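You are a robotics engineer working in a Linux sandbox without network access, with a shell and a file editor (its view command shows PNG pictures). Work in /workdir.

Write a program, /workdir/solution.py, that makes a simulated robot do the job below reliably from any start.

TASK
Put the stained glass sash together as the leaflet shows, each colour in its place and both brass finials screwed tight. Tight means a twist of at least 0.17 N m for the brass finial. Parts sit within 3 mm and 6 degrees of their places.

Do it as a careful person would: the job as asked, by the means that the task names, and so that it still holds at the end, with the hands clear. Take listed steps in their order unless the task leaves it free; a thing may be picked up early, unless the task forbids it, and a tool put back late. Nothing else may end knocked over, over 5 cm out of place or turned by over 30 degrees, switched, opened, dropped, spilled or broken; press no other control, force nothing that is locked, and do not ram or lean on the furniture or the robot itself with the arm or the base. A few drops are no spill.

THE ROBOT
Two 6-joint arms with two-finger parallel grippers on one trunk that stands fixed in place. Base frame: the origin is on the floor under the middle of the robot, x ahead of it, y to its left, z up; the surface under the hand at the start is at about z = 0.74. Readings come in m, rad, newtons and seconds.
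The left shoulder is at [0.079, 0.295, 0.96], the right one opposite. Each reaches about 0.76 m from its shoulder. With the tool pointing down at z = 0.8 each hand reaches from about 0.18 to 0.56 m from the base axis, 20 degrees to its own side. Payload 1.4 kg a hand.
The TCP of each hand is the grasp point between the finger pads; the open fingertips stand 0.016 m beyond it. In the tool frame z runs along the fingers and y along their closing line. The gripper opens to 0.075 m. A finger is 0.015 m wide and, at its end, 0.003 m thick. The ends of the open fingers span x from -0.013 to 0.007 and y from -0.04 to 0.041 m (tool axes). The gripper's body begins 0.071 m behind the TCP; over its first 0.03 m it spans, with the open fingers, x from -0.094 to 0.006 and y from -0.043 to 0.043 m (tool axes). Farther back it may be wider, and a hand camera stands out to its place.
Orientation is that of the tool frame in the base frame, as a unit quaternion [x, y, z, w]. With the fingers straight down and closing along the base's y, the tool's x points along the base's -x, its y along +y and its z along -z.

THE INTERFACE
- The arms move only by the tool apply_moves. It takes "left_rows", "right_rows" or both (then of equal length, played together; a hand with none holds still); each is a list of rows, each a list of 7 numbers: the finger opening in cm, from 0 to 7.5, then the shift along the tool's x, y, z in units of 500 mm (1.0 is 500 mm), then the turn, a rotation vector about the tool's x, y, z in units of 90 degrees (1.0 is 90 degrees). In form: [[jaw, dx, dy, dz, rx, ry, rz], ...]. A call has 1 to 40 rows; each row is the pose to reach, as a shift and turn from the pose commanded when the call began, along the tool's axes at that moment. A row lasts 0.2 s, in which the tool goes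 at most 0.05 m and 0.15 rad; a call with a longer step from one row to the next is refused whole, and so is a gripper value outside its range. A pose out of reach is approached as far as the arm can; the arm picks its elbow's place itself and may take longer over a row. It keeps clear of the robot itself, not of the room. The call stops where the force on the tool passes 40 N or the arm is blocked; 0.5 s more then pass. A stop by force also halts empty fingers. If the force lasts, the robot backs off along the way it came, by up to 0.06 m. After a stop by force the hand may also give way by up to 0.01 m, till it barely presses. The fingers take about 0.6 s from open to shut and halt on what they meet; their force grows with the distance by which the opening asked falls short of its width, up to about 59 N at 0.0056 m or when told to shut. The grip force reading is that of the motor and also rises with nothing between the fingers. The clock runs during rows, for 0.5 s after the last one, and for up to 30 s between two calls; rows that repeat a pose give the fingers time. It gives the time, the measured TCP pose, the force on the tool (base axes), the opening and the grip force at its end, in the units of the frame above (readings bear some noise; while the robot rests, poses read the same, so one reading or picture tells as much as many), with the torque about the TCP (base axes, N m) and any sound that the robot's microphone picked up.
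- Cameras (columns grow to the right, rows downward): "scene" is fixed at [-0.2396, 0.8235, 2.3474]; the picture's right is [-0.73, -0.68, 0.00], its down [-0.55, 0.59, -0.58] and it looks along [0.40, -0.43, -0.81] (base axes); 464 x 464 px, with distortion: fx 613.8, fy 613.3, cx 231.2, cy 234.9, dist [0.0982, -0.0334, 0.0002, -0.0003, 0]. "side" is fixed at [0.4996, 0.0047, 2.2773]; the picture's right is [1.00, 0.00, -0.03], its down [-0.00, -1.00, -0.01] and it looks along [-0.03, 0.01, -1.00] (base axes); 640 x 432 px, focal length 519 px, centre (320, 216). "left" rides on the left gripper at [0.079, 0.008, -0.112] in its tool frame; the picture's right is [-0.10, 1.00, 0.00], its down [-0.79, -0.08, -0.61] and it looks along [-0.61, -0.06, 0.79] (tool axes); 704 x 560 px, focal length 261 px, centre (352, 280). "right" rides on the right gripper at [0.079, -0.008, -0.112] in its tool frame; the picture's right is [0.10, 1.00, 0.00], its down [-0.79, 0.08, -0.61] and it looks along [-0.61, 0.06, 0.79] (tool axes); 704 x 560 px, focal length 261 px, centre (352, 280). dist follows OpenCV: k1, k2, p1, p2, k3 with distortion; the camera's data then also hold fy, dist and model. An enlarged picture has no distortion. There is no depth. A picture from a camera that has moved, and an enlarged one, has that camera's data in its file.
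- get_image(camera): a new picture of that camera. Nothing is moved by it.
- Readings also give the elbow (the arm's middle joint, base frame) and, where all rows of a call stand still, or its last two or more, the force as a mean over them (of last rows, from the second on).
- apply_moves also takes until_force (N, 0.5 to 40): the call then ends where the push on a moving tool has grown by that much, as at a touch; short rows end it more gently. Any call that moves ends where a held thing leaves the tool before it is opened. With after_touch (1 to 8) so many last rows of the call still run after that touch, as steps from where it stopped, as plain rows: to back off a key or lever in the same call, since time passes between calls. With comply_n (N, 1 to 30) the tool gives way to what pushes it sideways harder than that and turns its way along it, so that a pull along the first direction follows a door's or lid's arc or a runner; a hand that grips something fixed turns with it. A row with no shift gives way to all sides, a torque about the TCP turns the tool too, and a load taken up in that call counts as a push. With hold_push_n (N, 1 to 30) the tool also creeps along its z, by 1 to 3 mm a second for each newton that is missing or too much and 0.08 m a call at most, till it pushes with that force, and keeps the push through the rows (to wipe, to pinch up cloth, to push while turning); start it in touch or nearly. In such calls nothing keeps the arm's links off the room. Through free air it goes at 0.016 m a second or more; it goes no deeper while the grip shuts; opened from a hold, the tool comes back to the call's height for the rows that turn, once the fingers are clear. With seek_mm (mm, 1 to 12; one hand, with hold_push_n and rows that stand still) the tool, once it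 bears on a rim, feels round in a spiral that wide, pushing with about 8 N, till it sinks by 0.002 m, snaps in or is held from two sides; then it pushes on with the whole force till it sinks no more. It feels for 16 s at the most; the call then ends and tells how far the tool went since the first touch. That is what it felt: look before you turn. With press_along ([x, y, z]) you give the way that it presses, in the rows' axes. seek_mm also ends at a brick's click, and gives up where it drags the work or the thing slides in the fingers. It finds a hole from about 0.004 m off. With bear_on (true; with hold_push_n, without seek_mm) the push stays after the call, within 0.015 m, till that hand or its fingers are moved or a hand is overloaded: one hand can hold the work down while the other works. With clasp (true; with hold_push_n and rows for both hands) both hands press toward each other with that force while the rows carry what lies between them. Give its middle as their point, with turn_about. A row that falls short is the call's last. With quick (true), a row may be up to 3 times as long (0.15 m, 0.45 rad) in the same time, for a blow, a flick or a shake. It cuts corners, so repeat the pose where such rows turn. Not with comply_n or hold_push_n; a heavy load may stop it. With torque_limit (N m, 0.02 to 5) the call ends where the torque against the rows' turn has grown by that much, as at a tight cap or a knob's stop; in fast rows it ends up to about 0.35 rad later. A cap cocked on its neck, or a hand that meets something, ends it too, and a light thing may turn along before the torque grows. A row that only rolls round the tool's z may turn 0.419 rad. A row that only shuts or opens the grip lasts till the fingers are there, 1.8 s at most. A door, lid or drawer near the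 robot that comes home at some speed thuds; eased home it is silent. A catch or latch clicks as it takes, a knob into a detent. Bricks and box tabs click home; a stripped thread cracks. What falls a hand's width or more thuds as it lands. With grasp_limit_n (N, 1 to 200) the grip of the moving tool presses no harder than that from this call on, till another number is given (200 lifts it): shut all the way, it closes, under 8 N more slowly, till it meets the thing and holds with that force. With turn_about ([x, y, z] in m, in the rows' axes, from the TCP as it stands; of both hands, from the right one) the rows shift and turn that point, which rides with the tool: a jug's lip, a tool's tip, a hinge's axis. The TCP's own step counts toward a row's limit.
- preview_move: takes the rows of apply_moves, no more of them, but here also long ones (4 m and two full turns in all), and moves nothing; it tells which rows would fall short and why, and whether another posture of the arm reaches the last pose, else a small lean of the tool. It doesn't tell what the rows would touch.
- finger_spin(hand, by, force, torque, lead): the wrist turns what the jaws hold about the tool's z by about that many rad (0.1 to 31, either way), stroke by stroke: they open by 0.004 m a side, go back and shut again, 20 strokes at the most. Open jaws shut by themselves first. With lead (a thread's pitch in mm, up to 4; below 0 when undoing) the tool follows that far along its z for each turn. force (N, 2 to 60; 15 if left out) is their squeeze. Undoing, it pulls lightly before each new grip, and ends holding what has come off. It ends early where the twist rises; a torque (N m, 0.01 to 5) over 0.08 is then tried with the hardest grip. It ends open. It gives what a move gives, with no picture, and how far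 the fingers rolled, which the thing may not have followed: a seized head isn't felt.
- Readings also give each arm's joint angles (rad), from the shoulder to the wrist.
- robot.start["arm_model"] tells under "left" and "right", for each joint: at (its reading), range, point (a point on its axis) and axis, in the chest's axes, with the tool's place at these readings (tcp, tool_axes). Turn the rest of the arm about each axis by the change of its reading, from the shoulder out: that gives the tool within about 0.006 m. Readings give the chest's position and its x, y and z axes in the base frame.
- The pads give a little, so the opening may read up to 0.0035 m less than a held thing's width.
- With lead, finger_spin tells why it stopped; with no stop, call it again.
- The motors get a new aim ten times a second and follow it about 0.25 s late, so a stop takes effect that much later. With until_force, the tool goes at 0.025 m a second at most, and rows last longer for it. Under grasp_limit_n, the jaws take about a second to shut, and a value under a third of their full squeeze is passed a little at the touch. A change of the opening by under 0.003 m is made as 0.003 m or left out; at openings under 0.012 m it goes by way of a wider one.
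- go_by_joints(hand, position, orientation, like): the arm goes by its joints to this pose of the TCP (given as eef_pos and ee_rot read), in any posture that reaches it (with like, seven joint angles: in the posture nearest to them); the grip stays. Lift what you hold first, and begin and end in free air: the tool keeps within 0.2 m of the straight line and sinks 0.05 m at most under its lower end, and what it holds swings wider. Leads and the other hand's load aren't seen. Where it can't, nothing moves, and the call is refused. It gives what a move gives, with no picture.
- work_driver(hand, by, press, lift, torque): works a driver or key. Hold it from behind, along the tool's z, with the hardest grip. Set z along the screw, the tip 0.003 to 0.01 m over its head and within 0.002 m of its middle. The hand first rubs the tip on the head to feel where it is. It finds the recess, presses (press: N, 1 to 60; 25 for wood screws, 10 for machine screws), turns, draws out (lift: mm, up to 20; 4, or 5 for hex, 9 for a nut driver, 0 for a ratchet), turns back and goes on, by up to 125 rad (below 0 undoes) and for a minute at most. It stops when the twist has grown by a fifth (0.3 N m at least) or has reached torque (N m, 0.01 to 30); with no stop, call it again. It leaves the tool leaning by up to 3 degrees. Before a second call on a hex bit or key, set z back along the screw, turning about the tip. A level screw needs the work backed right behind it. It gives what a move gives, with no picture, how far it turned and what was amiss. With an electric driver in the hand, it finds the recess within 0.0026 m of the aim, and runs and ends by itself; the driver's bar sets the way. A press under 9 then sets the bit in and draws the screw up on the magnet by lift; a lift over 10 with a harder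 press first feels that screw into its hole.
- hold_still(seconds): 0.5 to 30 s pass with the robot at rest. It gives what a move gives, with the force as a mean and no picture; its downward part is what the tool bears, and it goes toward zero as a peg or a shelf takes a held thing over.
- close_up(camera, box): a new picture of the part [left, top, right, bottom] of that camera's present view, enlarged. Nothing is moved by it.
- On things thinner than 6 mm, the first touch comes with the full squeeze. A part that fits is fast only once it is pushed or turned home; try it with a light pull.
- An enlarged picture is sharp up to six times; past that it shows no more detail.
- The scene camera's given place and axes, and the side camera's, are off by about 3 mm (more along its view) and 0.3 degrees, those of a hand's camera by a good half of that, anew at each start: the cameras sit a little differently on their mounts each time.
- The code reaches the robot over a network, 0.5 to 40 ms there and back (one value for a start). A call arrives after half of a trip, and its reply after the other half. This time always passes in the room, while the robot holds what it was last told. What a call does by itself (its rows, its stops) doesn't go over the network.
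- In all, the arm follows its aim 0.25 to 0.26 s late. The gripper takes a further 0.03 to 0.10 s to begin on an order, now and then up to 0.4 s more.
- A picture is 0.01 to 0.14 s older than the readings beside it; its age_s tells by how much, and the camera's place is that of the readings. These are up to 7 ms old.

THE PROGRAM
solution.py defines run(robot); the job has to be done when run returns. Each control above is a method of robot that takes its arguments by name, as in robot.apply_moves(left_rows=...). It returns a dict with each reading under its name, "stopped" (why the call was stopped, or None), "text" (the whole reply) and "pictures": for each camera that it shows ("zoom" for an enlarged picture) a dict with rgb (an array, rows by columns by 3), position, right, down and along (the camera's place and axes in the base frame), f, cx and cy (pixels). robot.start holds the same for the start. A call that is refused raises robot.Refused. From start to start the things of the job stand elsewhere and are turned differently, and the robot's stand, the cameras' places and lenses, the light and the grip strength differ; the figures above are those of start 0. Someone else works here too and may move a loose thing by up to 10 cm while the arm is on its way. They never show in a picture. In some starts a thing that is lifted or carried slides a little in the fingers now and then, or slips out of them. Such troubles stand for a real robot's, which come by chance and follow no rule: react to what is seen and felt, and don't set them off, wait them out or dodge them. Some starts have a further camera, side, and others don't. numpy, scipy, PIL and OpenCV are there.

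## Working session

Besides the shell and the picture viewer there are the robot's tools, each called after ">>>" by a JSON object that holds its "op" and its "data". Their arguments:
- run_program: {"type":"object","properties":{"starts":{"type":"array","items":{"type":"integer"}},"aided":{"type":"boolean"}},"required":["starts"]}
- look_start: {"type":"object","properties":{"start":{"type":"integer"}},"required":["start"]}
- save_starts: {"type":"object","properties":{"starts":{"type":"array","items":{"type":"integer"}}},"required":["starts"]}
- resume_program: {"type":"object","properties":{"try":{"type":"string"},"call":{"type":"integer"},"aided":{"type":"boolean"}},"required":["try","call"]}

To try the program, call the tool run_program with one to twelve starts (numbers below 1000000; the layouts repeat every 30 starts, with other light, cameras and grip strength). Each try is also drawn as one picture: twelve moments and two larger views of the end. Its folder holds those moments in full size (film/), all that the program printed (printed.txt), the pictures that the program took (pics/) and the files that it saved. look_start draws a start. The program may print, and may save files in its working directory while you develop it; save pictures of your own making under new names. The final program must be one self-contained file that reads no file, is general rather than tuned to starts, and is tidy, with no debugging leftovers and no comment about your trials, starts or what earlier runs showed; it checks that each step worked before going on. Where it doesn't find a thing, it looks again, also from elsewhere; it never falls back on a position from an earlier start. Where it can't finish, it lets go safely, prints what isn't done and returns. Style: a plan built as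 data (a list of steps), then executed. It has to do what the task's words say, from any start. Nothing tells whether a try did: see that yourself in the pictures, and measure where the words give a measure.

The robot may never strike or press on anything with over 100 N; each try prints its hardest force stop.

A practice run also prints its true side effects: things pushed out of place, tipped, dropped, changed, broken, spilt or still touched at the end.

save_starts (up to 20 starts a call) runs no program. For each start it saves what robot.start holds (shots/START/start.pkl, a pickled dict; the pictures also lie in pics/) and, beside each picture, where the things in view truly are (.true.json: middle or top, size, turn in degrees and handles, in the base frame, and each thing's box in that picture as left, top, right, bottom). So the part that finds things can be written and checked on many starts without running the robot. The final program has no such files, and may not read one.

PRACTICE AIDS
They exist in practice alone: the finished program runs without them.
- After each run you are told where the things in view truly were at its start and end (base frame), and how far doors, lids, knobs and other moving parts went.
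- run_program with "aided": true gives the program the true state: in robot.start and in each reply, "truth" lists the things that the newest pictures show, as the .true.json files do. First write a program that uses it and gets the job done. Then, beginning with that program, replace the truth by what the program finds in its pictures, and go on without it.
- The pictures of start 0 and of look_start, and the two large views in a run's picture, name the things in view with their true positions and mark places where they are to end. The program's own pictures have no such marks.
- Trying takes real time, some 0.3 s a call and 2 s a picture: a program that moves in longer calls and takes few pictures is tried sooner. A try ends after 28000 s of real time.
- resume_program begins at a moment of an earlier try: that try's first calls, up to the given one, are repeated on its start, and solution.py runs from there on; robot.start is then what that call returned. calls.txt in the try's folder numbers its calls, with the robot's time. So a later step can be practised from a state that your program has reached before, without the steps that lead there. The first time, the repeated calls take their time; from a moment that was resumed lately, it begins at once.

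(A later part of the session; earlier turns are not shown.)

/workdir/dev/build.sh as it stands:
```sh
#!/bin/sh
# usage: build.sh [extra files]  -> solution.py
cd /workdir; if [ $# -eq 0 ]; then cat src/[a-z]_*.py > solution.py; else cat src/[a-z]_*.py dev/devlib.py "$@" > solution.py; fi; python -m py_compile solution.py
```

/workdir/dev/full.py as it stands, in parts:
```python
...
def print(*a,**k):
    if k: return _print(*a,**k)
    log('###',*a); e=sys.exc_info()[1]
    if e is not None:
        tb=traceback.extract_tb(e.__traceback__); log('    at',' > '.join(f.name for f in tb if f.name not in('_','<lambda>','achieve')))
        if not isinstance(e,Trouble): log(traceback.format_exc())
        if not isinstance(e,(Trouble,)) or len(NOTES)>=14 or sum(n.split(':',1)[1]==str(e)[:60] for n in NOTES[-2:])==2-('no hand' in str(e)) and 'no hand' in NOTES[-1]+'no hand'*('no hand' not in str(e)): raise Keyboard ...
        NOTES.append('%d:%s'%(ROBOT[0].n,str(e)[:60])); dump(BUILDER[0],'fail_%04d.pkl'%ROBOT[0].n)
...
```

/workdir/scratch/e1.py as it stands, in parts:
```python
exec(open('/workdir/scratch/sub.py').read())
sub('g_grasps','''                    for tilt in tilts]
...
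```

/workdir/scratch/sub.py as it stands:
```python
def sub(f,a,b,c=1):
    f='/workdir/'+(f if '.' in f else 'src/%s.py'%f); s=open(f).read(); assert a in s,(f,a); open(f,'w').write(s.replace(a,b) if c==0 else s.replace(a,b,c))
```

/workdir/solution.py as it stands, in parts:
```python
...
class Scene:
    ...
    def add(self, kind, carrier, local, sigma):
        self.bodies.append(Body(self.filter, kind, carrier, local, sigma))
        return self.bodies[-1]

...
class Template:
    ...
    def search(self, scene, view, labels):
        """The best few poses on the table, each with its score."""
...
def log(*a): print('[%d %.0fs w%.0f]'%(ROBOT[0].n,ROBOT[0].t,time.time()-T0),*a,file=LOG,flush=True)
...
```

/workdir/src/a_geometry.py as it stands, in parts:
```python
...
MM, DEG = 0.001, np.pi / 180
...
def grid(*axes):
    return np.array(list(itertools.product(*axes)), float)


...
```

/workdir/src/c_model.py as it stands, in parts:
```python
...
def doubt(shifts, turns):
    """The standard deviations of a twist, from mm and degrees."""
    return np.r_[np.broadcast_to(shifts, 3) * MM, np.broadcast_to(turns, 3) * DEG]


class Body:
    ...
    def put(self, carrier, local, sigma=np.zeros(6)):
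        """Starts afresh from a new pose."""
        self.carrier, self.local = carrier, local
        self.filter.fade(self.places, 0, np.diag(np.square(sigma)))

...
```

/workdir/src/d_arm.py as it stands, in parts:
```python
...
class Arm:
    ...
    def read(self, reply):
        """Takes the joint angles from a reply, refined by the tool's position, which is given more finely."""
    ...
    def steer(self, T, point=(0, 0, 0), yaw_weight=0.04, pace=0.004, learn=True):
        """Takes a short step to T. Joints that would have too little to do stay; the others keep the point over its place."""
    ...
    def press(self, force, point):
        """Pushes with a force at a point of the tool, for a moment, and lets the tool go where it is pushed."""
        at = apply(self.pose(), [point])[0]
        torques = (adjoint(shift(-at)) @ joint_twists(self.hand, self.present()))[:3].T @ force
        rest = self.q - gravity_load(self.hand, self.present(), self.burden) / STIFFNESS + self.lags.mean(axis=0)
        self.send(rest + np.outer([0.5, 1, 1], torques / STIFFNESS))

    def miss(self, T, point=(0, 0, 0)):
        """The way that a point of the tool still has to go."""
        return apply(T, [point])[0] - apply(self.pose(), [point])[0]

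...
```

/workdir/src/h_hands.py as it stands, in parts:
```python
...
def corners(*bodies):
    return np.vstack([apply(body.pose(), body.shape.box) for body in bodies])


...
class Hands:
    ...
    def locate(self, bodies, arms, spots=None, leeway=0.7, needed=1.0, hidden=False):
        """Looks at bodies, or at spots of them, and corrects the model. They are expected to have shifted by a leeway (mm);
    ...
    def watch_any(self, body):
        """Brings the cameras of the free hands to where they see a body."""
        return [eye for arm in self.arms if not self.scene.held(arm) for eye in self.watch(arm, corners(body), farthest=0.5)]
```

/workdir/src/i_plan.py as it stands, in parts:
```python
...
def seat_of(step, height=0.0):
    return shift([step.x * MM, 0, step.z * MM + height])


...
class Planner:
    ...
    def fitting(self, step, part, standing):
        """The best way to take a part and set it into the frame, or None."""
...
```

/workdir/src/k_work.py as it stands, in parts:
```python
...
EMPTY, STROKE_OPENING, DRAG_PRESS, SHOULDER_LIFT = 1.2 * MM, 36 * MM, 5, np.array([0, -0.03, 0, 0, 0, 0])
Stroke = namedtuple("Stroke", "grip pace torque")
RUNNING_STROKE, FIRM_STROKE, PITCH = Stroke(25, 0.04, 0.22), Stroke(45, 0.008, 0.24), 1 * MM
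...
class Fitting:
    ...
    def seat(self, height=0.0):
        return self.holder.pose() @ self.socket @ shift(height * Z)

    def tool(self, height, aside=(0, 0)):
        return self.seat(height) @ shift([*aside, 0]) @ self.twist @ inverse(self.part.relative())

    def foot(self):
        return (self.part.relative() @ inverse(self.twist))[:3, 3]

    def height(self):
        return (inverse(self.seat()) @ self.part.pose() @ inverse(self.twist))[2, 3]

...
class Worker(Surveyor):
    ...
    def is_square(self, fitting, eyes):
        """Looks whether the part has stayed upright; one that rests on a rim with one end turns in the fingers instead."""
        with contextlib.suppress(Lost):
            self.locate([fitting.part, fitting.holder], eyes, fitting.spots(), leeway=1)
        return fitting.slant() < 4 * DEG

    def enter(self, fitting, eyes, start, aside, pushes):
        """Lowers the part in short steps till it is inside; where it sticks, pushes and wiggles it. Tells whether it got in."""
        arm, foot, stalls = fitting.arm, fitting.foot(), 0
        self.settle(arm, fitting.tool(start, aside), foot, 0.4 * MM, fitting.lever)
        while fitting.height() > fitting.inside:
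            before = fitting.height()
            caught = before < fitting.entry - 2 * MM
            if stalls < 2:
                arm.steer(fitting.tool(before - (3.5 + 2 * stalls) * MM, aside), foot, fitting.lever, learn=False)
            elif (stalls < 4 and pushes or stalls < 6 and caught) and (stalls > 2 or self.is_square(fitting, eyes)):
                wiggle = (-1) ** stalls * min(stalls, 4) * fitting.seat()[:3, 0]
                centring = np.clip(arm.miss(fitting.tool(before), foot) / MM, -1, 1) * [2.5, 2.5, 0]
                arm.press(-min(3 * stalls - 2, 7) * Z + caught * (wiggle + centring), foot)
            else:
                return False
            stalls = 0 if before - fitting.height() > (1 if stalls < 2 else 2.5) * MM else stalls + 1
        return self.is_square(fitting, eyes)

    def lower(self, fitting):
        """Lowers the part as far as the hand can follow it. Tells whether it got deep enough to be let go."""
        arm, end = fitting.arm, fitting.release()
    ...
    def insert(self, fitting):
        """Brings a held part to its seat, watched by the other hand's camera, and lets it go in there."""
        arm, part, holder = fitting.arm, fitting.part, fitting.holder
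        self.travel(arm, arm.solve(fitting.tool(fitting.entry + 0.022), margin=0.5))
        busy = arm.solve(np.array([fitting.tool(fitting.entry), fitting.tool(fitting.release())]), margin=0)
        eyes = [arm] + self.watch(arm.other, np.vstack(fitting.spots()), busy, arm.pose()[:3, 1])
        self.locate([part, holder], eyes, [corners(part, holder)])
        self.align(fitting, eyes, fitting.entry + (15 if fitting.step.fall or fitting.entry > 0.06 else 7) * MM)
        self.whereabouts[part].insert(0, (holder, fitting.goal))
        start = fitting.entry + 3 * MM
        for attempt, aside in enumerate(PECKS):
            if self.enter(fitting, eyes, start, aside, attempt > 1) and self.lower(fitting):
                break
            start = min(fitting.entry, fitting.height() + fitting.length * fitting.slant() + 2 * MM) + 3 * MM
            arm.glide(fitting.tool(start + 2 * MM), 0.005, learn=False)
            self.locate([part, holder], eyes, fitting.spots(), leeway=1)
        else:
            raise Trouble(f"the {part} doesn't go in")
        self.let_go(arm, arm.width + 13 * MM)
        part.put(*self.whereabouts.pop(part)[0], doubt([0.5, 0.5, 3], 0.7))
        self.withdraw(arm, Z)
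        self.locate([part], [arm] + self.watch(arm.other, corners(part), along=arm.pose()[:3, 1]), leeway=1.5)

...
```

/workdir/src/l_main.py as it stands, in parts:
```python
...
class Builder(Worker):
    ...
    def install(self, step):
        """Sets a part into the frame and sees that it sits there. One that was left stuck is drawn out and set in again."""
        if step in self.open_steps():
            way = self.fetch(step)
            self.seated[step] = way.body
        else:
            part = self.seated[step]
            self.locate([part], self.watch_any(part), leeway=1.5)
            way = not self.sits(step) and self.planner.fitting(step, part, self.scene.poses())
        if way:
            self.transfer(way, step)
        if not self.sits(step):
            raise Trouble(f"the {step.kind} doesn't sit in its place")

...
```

View /workdir/scratch/a.png

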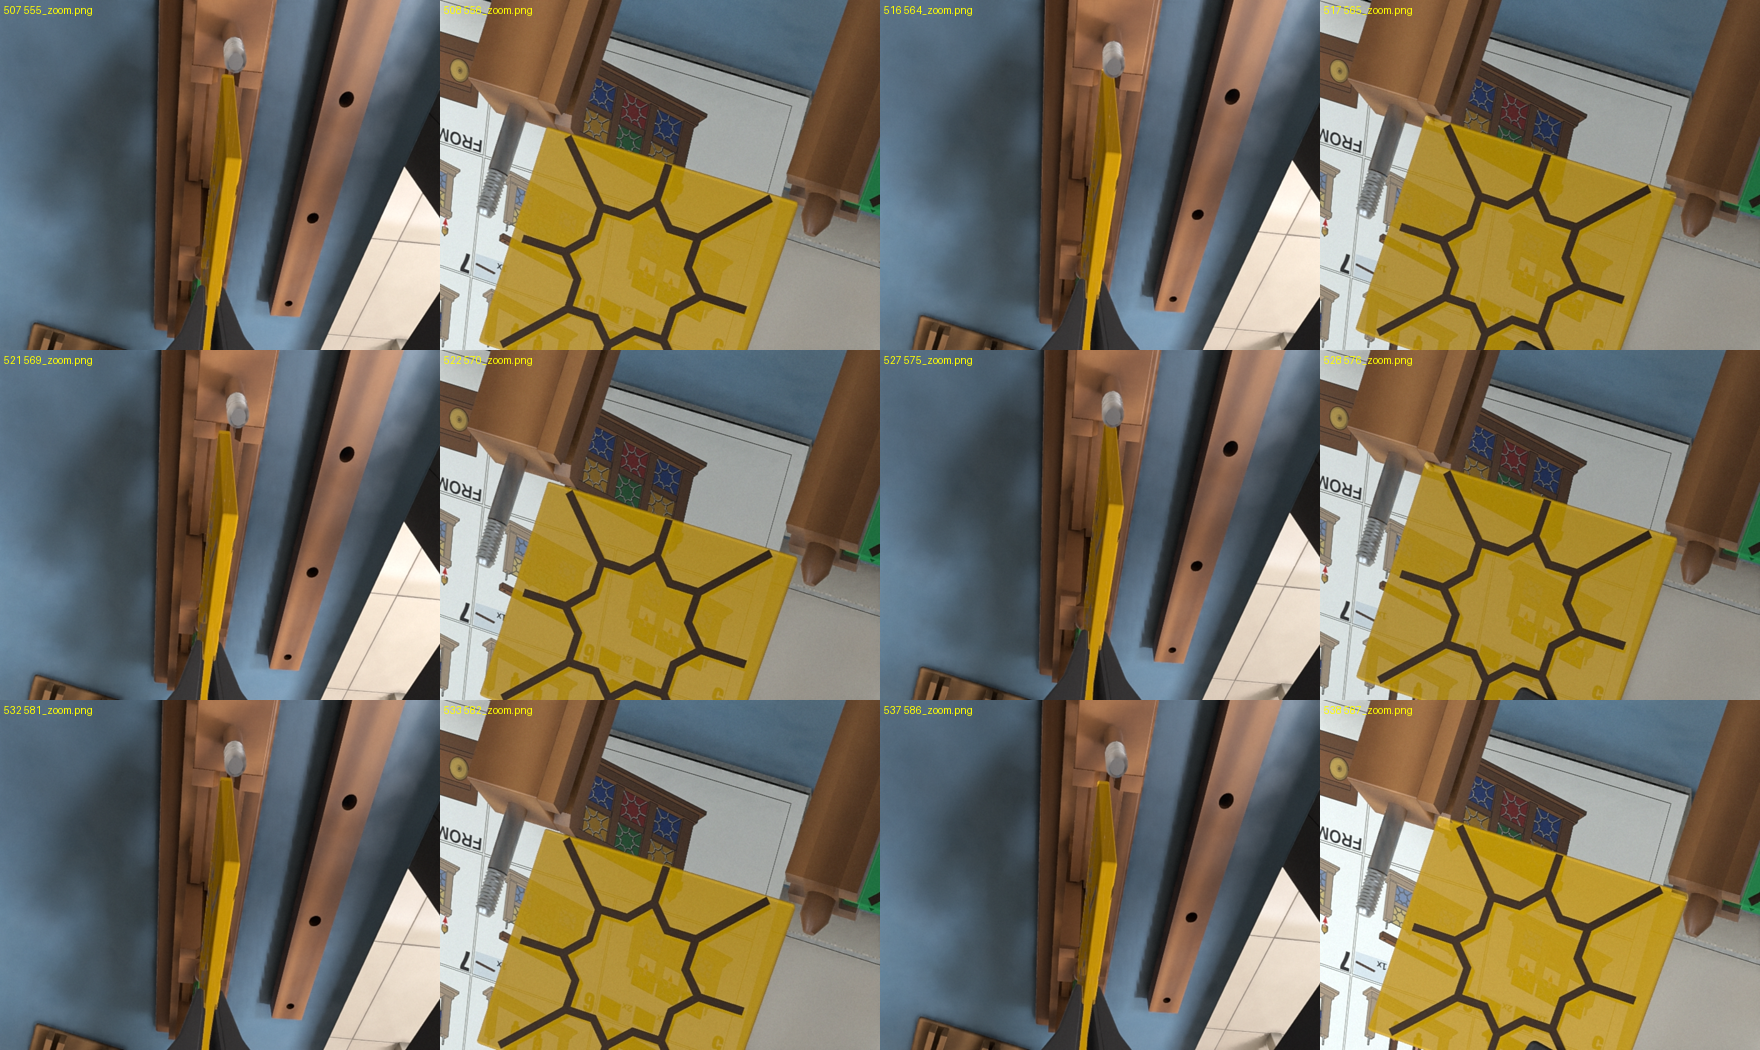

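```bash
cd /workdir; export OMP_NUM_THREADS=1; python - <<'E'
exec(open('/workdir/scratch/sub.py').read())
sub('k_work',"""                wiggle = (-1) ** stalls * min(stalls, 4) * fitting.seat()[:3, 0]
                centring = np.clip(arm.miss(fitting.tool(before), foot) / MM, -1, 1) * [2.5, 2.5, 0]
                arm.press(-min(3 * stalls - 2, 7) * Z + caught * (wiggle + centring), foot)
            else:
                return False
            stalls = 0 if before - fitting.height() > (1 if stalls < 2 else 2.5) * MM else stalls + 1
        return self.is_square(fitting, eyes)
""","""                wiggle = (-1) ** stalls * min(stalls, 4) * fitting.seat()[:3, 0]
                if fitting.step.kind == "head rail":
                    wiggle += np.clip(arm.miss(fitting.tool(before), foot) / MM, -1, 1) * [2.5, 2.5, 0]
                arm.press(-min(3 * stalls - 2, 7) * Z + caught * wiggle, foot)
            else:
                return False
            stalls = 0 if before - fitting.height() > (1 if stalls < 2 else 2.5) * MM else stalls + 1
        self.recentre(fitting)
        return self.is_square(fitting, eyes)
""")
sub('k_work',"""    def enter(self, fitting, eyes, start, aside, pushes):
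""","""    def recentre(self, fitting):
        \"\"\"Takes back the swing that a push has left, lest a tenon stay wedged beside its groove.\"\"\"
        for aside in grid([0], (0, -1, 1)) * MM:
            if np.linalg.norm(fitting.arm.miss(fitting.tool(fitting.height()), fitting.foot())) > 3 * MM:
                fitting.arm.steer(fitting.tool(fitting.height(), aside), fitting.foot(), fitting.lever, learn=False)

    def enter(self, fitting, eyes, start, aside, pushes):
""")
sub('l_main',"""            self.locate([part], self.watch_any(part), leeway=1.5)
""","""            part.put(self.frame, seat_of(step), SEATED_DOUBT)
            self.locate([part], self.watch_any(part), [np.vstack([corners(part), corners(part) + 0.05 * Z])], leeway=1.5)
""")
sub('k_work',"""part.put(*self.whereabouts.pop(part)[0], doubt([0.5, 0.5, 3], 0.7))""","""part.put(*self.whereabouts.pop(part)[0], SEATED_DOUBT)""")
sub('k_work',"""Stroke = namedtuple(""","""SEATED_DOUBT = doubt([0.5, 0.5, 3], 0.7)
Stroke = namedtuple(""")
E
grep -n -A8 'def doubt' src/*.py; grep -n -A12 'def put\b\|def put(' src/c_model.py; grep -n -A8 'def loosen' src/c_model.py; sed -i "1s|.*|RESUME='/workdir/runs/045_start522/fail_0587.pkl'; UPTO=11|" dev/full.py; sh dev/build.sh dev/trace.py dev/full.py; head -1 dev/full.py; timeout 200 python scratch/r1.py 045_start522/fail_0587.pkl 1 2>&1 | tail -5 | cut -c1-200
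```

```text
src/c_model.py:25:def doubt(shifts, turns):
src/c_model.py-26-    """The standard deviations of a twist, from mm and degrees."""
src/c_model.py-27-    return np.r_[np.broadcast_to(shifts, 3) * MM, np.broadcast_to(turns, 3) * DEG]
src/c_model.py-28-
src/c_model.py-29-
src/c_model.py-30-class Body:
src/c_model.py-31-    """A part or a camera. Its pose is held relative to what carries it: the table (None), another body or a hand."""
src/c_model.py-32-
src/c_model.py-33-    def __init__(self, filter_, kind, carrier, local, sigma):
58:    def put(self, carrier, local, sigma=np.zeros(6)):
59-        """Starts afresh from a new pose."""
60-        self.carrier, self.local = carrier, local
61-        self.filter.fade(self.places, 0, np.diag(np.square(sigma)))
62-
63-    def loosen(self, sigma, pivot=None):
64-        """Allows that the body has moved, by a twist about its centre or about a pose given in its axes."""
65-        spread = adjoint(as_pose(self.filter.mean[self.places]) @ (shift(self.shape.centre) if pivot is None else pivot)) * sigma
66-        self.filter.fade(self.places, 1, spread @ spread.T)
67-
68-    def jog(self, slide, yaw):
69-        """Allows that the body has slid and turned on the table, by about so many mm and degrees."""
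70-        self.loosen(doubt([slide, slide, 0.02], [0.01, 0.01, yaw]), inverse(self.pose()) @ shift(self.centre()))
63:    def loosen(self, sigma, pivot=None):
64-        """Allows that the body has moved, by a twist about its centre or about a pose given in its axes."""
65-        spread = adjoint(as_pose(self.filter.mean[self.places]) @ (shift(self.shape.centre) if pivot is None else pivot)) * sigma
66-        self.filter.fade(self.places, 1, spread @ spread.T)
67-
68-    def jog(self, slide, yaw):
69-        """Allows that the body has slid and turned on the table, by about so many mm and degrees."""
70-        self.loosen(doubt([slide, slide, 0.02], [0.01, 0.01, yaw]), inverse(self.pose()) @ shift(self.centre()))
71-
RESUME='/workdir/runs/045_start522/fail_0587.pkl'; UPTO=11
[0 0s w0] TASK 9 set in the cross bar at 87.4 mm
[3 0s w0]   look lr cross bar 0.60 d[0. 0. 0. 0. 0. 0.]
```

>>> {"op": "resume_program", "data": {"try": "045_start522", "call": 587}}

```text
start 522: the program ran to its end; ended at 1170 s after 70 calls; force stops 0; side effects: none; picture: runs/046_start522/film.png
truly, at the start (base frame, m): sash frame middle [0.674, 0.068, 0.837], turned -18.0 degrees; upright bar middle [0.442, 0.526, 0.828], turned -98.0 degrees; upright bar middle [0.512, 0.517, 0.828], turned -98.0 degrees; blue pane middle [0.374, 0.383, 0.778], turned -97.0 degrees; red pane middle [0.573, -0.184, 0.778], turned -91.0 degrees; blue pane middle [0.453, -0.183, 0.778], turned -91.0 degrees; yellow pane middle [0.513, -0.184, 0.778], turned -91.0 degrees; green pane middle [0.493, 0.369, 0.778], turned -97.0 degrees; yellow pane middle [0.433, 0.376, 0.778], turned -97.0 degrees; cross bar middle [0.563, 0.227, 0.747], turned 172.0 degrees; cross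 bar middle [0.448, 0.055, 0.747], turned -40.0 degrees; cross bar middle [0.342, -0.218, 0.747], turned -8.0 degrees; head rail middle [0.445, -0.085, 0.75], turned 8.0 degrees; brass finial middle [0.358, 0.517, 0.752], turned 159.0 degrees; brass finial middle [0.313, -0.165, 0.752], turned 28.0 degrees; pane rack middle [0.433, 0.376, 0.75], turned -97.0 degrees
truly, at the end (base frame, m): sash frame middle [0.36, 0.099, 0.837], turned 89.0 degrees; upright bar middle [0.36, 0.143, 0.831], turned 89.0 degrees; upright bar middle [0.359, 0.055, 0.831], turned 89.0 degrees; blue pane middle [0.36, 0.187, 0.798], turned -92.0 degrees; red pane middle [0.36, 0.098, 0.798], turned -90.0 degrees; blue pane middle [0.359, 0.011, 0.798], turned -89.0 degrees; yellow pane middle [0.358, -0.126, 0.778], turned -89.0 degrees; green pane middle [0.492, 0.369, 0.778], turned -97.0 degrees; yellow pane middle [0.361, 0.186, 0.87], turned 89.0 degrees; cross bar middle [0.36, 0.187, 0.834], turned 89.0 degrees; cross bar middle [0.36, 0.098, 0.834], turned 90.0 degrees; cross bar middle [0.359, 0.011, 0.834], turned 90.0 degrees; head rail middle [0.28, 0.542, 0.75], turned 90.0 degrees; brass finial middle [0.358, 0.517, 0.752], turned 159.0 degrees; brass finial middle [0.26, 0.049, 0.752], turned -5.0 degrees; pane rack middle [0.433, 0.376, 0.75], turned -97.0 degrees
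done 11 of 19 troubles 0 []
```

```bash
cd /workdir; cut -c1-220 runs/046_start522/log.txt | head -40
```

```text
[587 0s w930] TASK 9 set in the cross bar at 87.4 mm
[590 1031s w941]   look lr cross bar 0.06/0.07/0.02/0.08/0.09/0.09/0.04/0.59 d[-2.5  0.7 28.9  0.6  0.4 -0. ]
[590 1031s w941] take cross bar left hand grasp [   9.   -0.   23. -178.    0.   23.]  at [36.  18.5 86.3]
[593 1047s w961]   look l cross bar 0.45/0.45/0.45/0.41/0.46/0.45/0.37/0.30/0.38/0.30/0.44/0.40/0.40/0.39/0.30/0.34/0.30/0.22/0.32 d[-0.1  0.1  0.   0.   0.   0. ]
[595 1058s w976]   look l cross bar 0.41/0.44/0.42/0.44/0.33/0.44/0.27/0.22/0.27/0.26/0.27/0.23/0.30/0.28/0.16/0.24/0.18/0.11/0.36 d[-0.5  0.2  0.1  0.3  0.2  0.1]
[596 1068s w981]   settle 0 [-0.5   0.07  0.95] -> [-0.5   0.07  0.95] [-0.08  0.17 -0.01]
[597 1069s w982]   width 18.9 force 56
[601 1077s w1000]   look lr cross bar 0.45/0.45/0.45/0.45/0.20/0.24/0.22 d[ 0.6 -0.1 -0.2 -0.1  0.  -0.3]; frame 0.64/0.64/0.64/0.64/0.64/0.64/0.64 d[ 0.5 -0.3  0.  -0.  -0.   0. ]
[604 1088s w1009]   settle 3 [ 1.11  4.1  -3.59] -> [ 0.62 -0.25 -0.21] [ 0.01  0.05 -0.16]
[606 1088s w1016]   look lr cross bar 0.42/0.41/0.37/0.41/0.41/0.26/0.06 d[-0.2 -0.1 -0.1 -0.3  0.   0.1]; frame 0.52/0.53/0.46/0.53/0.53/0.59/0.58 d[ 0.5 -0.   0.  -0.   0.  -0.2]
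[608 1096s w1024]   settle 2 [  0.75   0.36 -12.05] -> [ 0.01 -0.11  1.11] [0.01 0.11 0.06]
[613 1099s w1033]   look lr cross bar 0.40/0.40/0.40/0.40/0.40/0.12/0.04 d[-0.5  0.  -0.5 -0.1  0.1  0.1]; frame 0.59/0.59/0.60/0.59/0.59/0.57/0.56 d[-0.1 -0.5  0.   0.   0.  -0.1]
[613 1099s w1033]   enter True (1.0 0.1 78.5) (0.1 0.0 78.2) (-0.1 -0.3 74.2) (0.2 0.7 69.0) (-0.5 0.5 65.7) [-0.   0.1 -0. ]
[615 1107s w1044]   lower True G(0.7 0.7 25.5) G(0.5 0.3 18.3) [0.2 0.  0. ]
[621 1113s w1051]   look lr cross bar 0.59 d[ 0.2  0.1  0.4 -0.3  0.  -0.1]
[621 1113s w1051] TASK 10 set in the yellow pane at 87.4 mm
[621 1113s w1051] take yellow pane left hand grasp [ 14.   0.  70.   0. 170.   0.]  at [43.3 37.7 77.8]
[624 1126s w1059]   look l yellow pane 0.56 d[ 0.  -0.1 -0.  -0.2 -0.   0. ]
[626 1128s w1060]   look l yellow pane 0.56 d[ 0.1 -0.  -0.  -0.  -0.1 -0. ]
[627 1129s w1061]   settle 0 [0.99 0.51 0.01] -> [0.99 0.51 0.01] [-0.08 -0.18  0.04]
[628 1130s w1062]   width 3.0 force 56
[634 1144s w1084]   look lr yellow pane 0.21/0.18/0.21/0.20/0.62 d[ 1.8 -0.4 -8.7 -0.4 -0.7  0.1]; frame 0.66/0.65/0.66/0.65/0.65 d[-0.1  0.4 -0.  -0.  -0.   0.3]
[638 1154s w1093]   settle 4 [0.91 2.7  2.2 ] -> [-0.17  0.18  1.01] [ 0.04 -0.01  0.01]
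[640 1154s w1095]   look lr yellow pane 0.61 d[ 0.   0.  -0.2  0.  -0.  -0.1]; frame 0.63 d[ 0.1 -0.2  0.   0.   0.  -0.3]
[644 1159s w1100]   settle 4 [ -0.68  -1.05 -11.33] -> [0.48 0.08 0.97] [-0.08 -0.19  0.14]
[650 1162s w1106]   look lr yellow pane 0.59 d[ 0.1  0.  -0.2  0.  -0.   0. ]; frame 0.62 d[ 0.2 -0.1  0.   0.   0.   0. ]
[650 1162s w1106]   enter True (-0.6 0.6 67.7) (-0.1 0.5 67.6) (-0.1 0.5 67.6) (-0.1 0.5 67.6) (-0.0 0.6 64.6) (0.0 -0.1 62.4) (0.9 -0.2 59.5) (-0.2 -0.3 57.8) [ 0.   0.2 -0.1]
[652 1167s w1112]   lower True G(-0.1 0.9 16.7) G(-0.4 -0.2 0.3) [ 0.1 -0.   0.1]
[657 1170s w1118]   look lr yellow pane 0.63 d[-0.1  0.4  0.4  0.2 -0.1 -0.1]
[657 1170s w1118] END 11 {'apply_moves': [47, 114.33000000000001, 281], 'close_up': [22, 14.259999999999998, 0], 'go_by_joints': [1, 0.74, 0]} cpu 60.727407251
```

```bash
cd /workdir; export OMP_NUM_THREADS=1; sed -i "1s|.*|RESUME=None; UPTO=99|" dev/full.py; cp -r src bak_src_047
sh dev/build.sh; cat dev/build.sh; python - <<'E'
import ast,re,collections
s=open('solution.py').read(); t=ast.parse(s)
names=collections.Counter(re.findall(r'[A-Za-z_]\w*',s))
defs=set()
for n in ast.walk(t):
    if isinstance(n,(ast.FunctionDef,ast.ClassDef)): defs.add(n.name)
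    if isinstance(n,ast.Name) and isinstance(n.ctx,ast.Store): defs.add(n.id)
    if isinstance(n,ast.Attribute) and isinstance(n.ctx,ast.Store): defs.add(n.attr)
    if isinstance(n,ast.alias): defs.add((n.asname or n.name).split('.')[0])
print('unused',[d for d in defs if names[d]<2]); print('lines',s.count('\n'),'longest',max(map(len,s.split('\n'))))
for w in ('open(','pickle','truth','/workdir','log(','TODO','start [0-9]','trial','earlier run','print('): print(w,[l.strip()[:70] for l in s.split('\n') if re.search(r'(?<![\w.])'+w.replace('(',r'\('),l)])
E
head -40 solution.py
(timeout 500 python scratch/st.py rm 0:8 > scratch/outs_a.txt 2>&1 &); timeout 500 python scratch/st.py rm 15:23 > scratch/outs_b.txt 2>&1; sleep 20; cat scratch/outs_a.txt scratch/outs_b.txt | cut -c1-150
```

```text
#!/bin/sh
# usage: build.sh [extra files]  -> solution.py
cd /workdir; if [ $# -eq 0 ]; then cat src/[a-z]_*.py > solution.py; else cat src/[a-z]_*.py dev/devlib.py "$@" > solution.py; fi; python -m py_compile solution.py
unused []
lines 2646 longest 151
open( []
pickle []
truth []
/workdir []
log( ['# Searching. Pixels are sorted by their hue, as log(red / green) and l']
TODO []
start [0-9] []
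trial []
earlier run []
print( ['print(f"Couldn\'t {task.words} yet: {trouble}.")', 'print("Not done:", "; ".join(task.words for task in PLAN[number:]))', 'print("The sash is put together and both finials are tight.")']
"""Assembles the stained glass sash.

The program keeps a model of the table top, with the pose of every part, of both hands and of the cameras in one
Kalman filter. Pictures correct the model by fitting the parts' edges; all moves are planned in the model.
"""
import contextlib
import itertools
from collections import namedtuple

import cv2
import numpy as np
from scipy.linalg import block_diag
from scipy.spatial import ConvexHull
from scipy.spatial.distance import cdist
from scipy.spatial.transform import Rotation

# ---------------------------------------------------------------------------------------------------------------------
# Geometry. Lengths are in metres, angles in radians; a pose is a 4 x 4 matrix, a twist a shift and a rotation vector.

MM, DEG = 0.001, np.pi / 180
X, Y, Z = np.eye(3)
TABLE_Z = 0.74


class Trouble(Exception):
    """A step did not work out."""


def unit(v):
    return v / np.maximum(np.linalg.norm(v, axis=-1, keepdims=True), 1e-12)


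def skew(v):
    return np.array([[0, -v[2], v[1]], [v[2], 0, -v[0]], [-v[1], v[0], 0]])


def shift(v):
    """The pose (or poses) that only shifts by v."""
    v = np.asarray(v, float)
    T = np.zeros(v.shape[:-1] + (4, 4)) + np.eye(4)
rm 0 OK 549 51s ['dropped/moved head rail r30']
rm 1 OK 544 56s ['dropped/moved cross bar r51']
rm 2 OK 553 70s ['dropped/moved head rail r36']
rm 3 OK 516 56s ['dropped/moved cross bar r41']
rm 4 OK 541 67s ['dropped/moved cross bar r66']
rm 5 OK 524 67s ['dropped/moved cross bar r51']
rm 6 OK 536 59s ['dropped/moved finial r43']
rm 15 OK 577 52s ['dropped/moved head rail r39']
rm 16 OK 541 65s ['dropped/moved finial r27']
rm 17 OK 513 57s ['dropped/moved cross bar r61']
rm 18 OK 532 55s ['dropped/moved cross bar r41']
rm 19 OK 530 58s ['dropped/moved finial r53']
rm 20 OK 566 57s ['dropped/moved cross bar r43']
rm 21 OK 542 65s ['dropped/moved cross bar r54']
rm 22 OK 511 59s ['dropped/moved cross bar r54']
```

```bash
cd /workdir; pkill -f st.py; cp solution.py final_047.py; md5sum solution.py final_047.py; tail -12 solution.py
```

```text
7ad46ac476916f918f80ed2d7f791c35  solution.py
7ad46ac476916f918f80ed2d7f791c35  final_047.py
    Task("put the racks back and clear the hands", Builder.tidy, []),
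]


def run(robot):
    builder = Builder(robot)
    for number, task in enumerate(PLAN):
        if not builder.achieve(task):
            builder.give_up()
            print("Not done:", "; ".join(task.words for task in PLAN[number:]))
            return
    print("The sash is put together and both finials are tight.")
```

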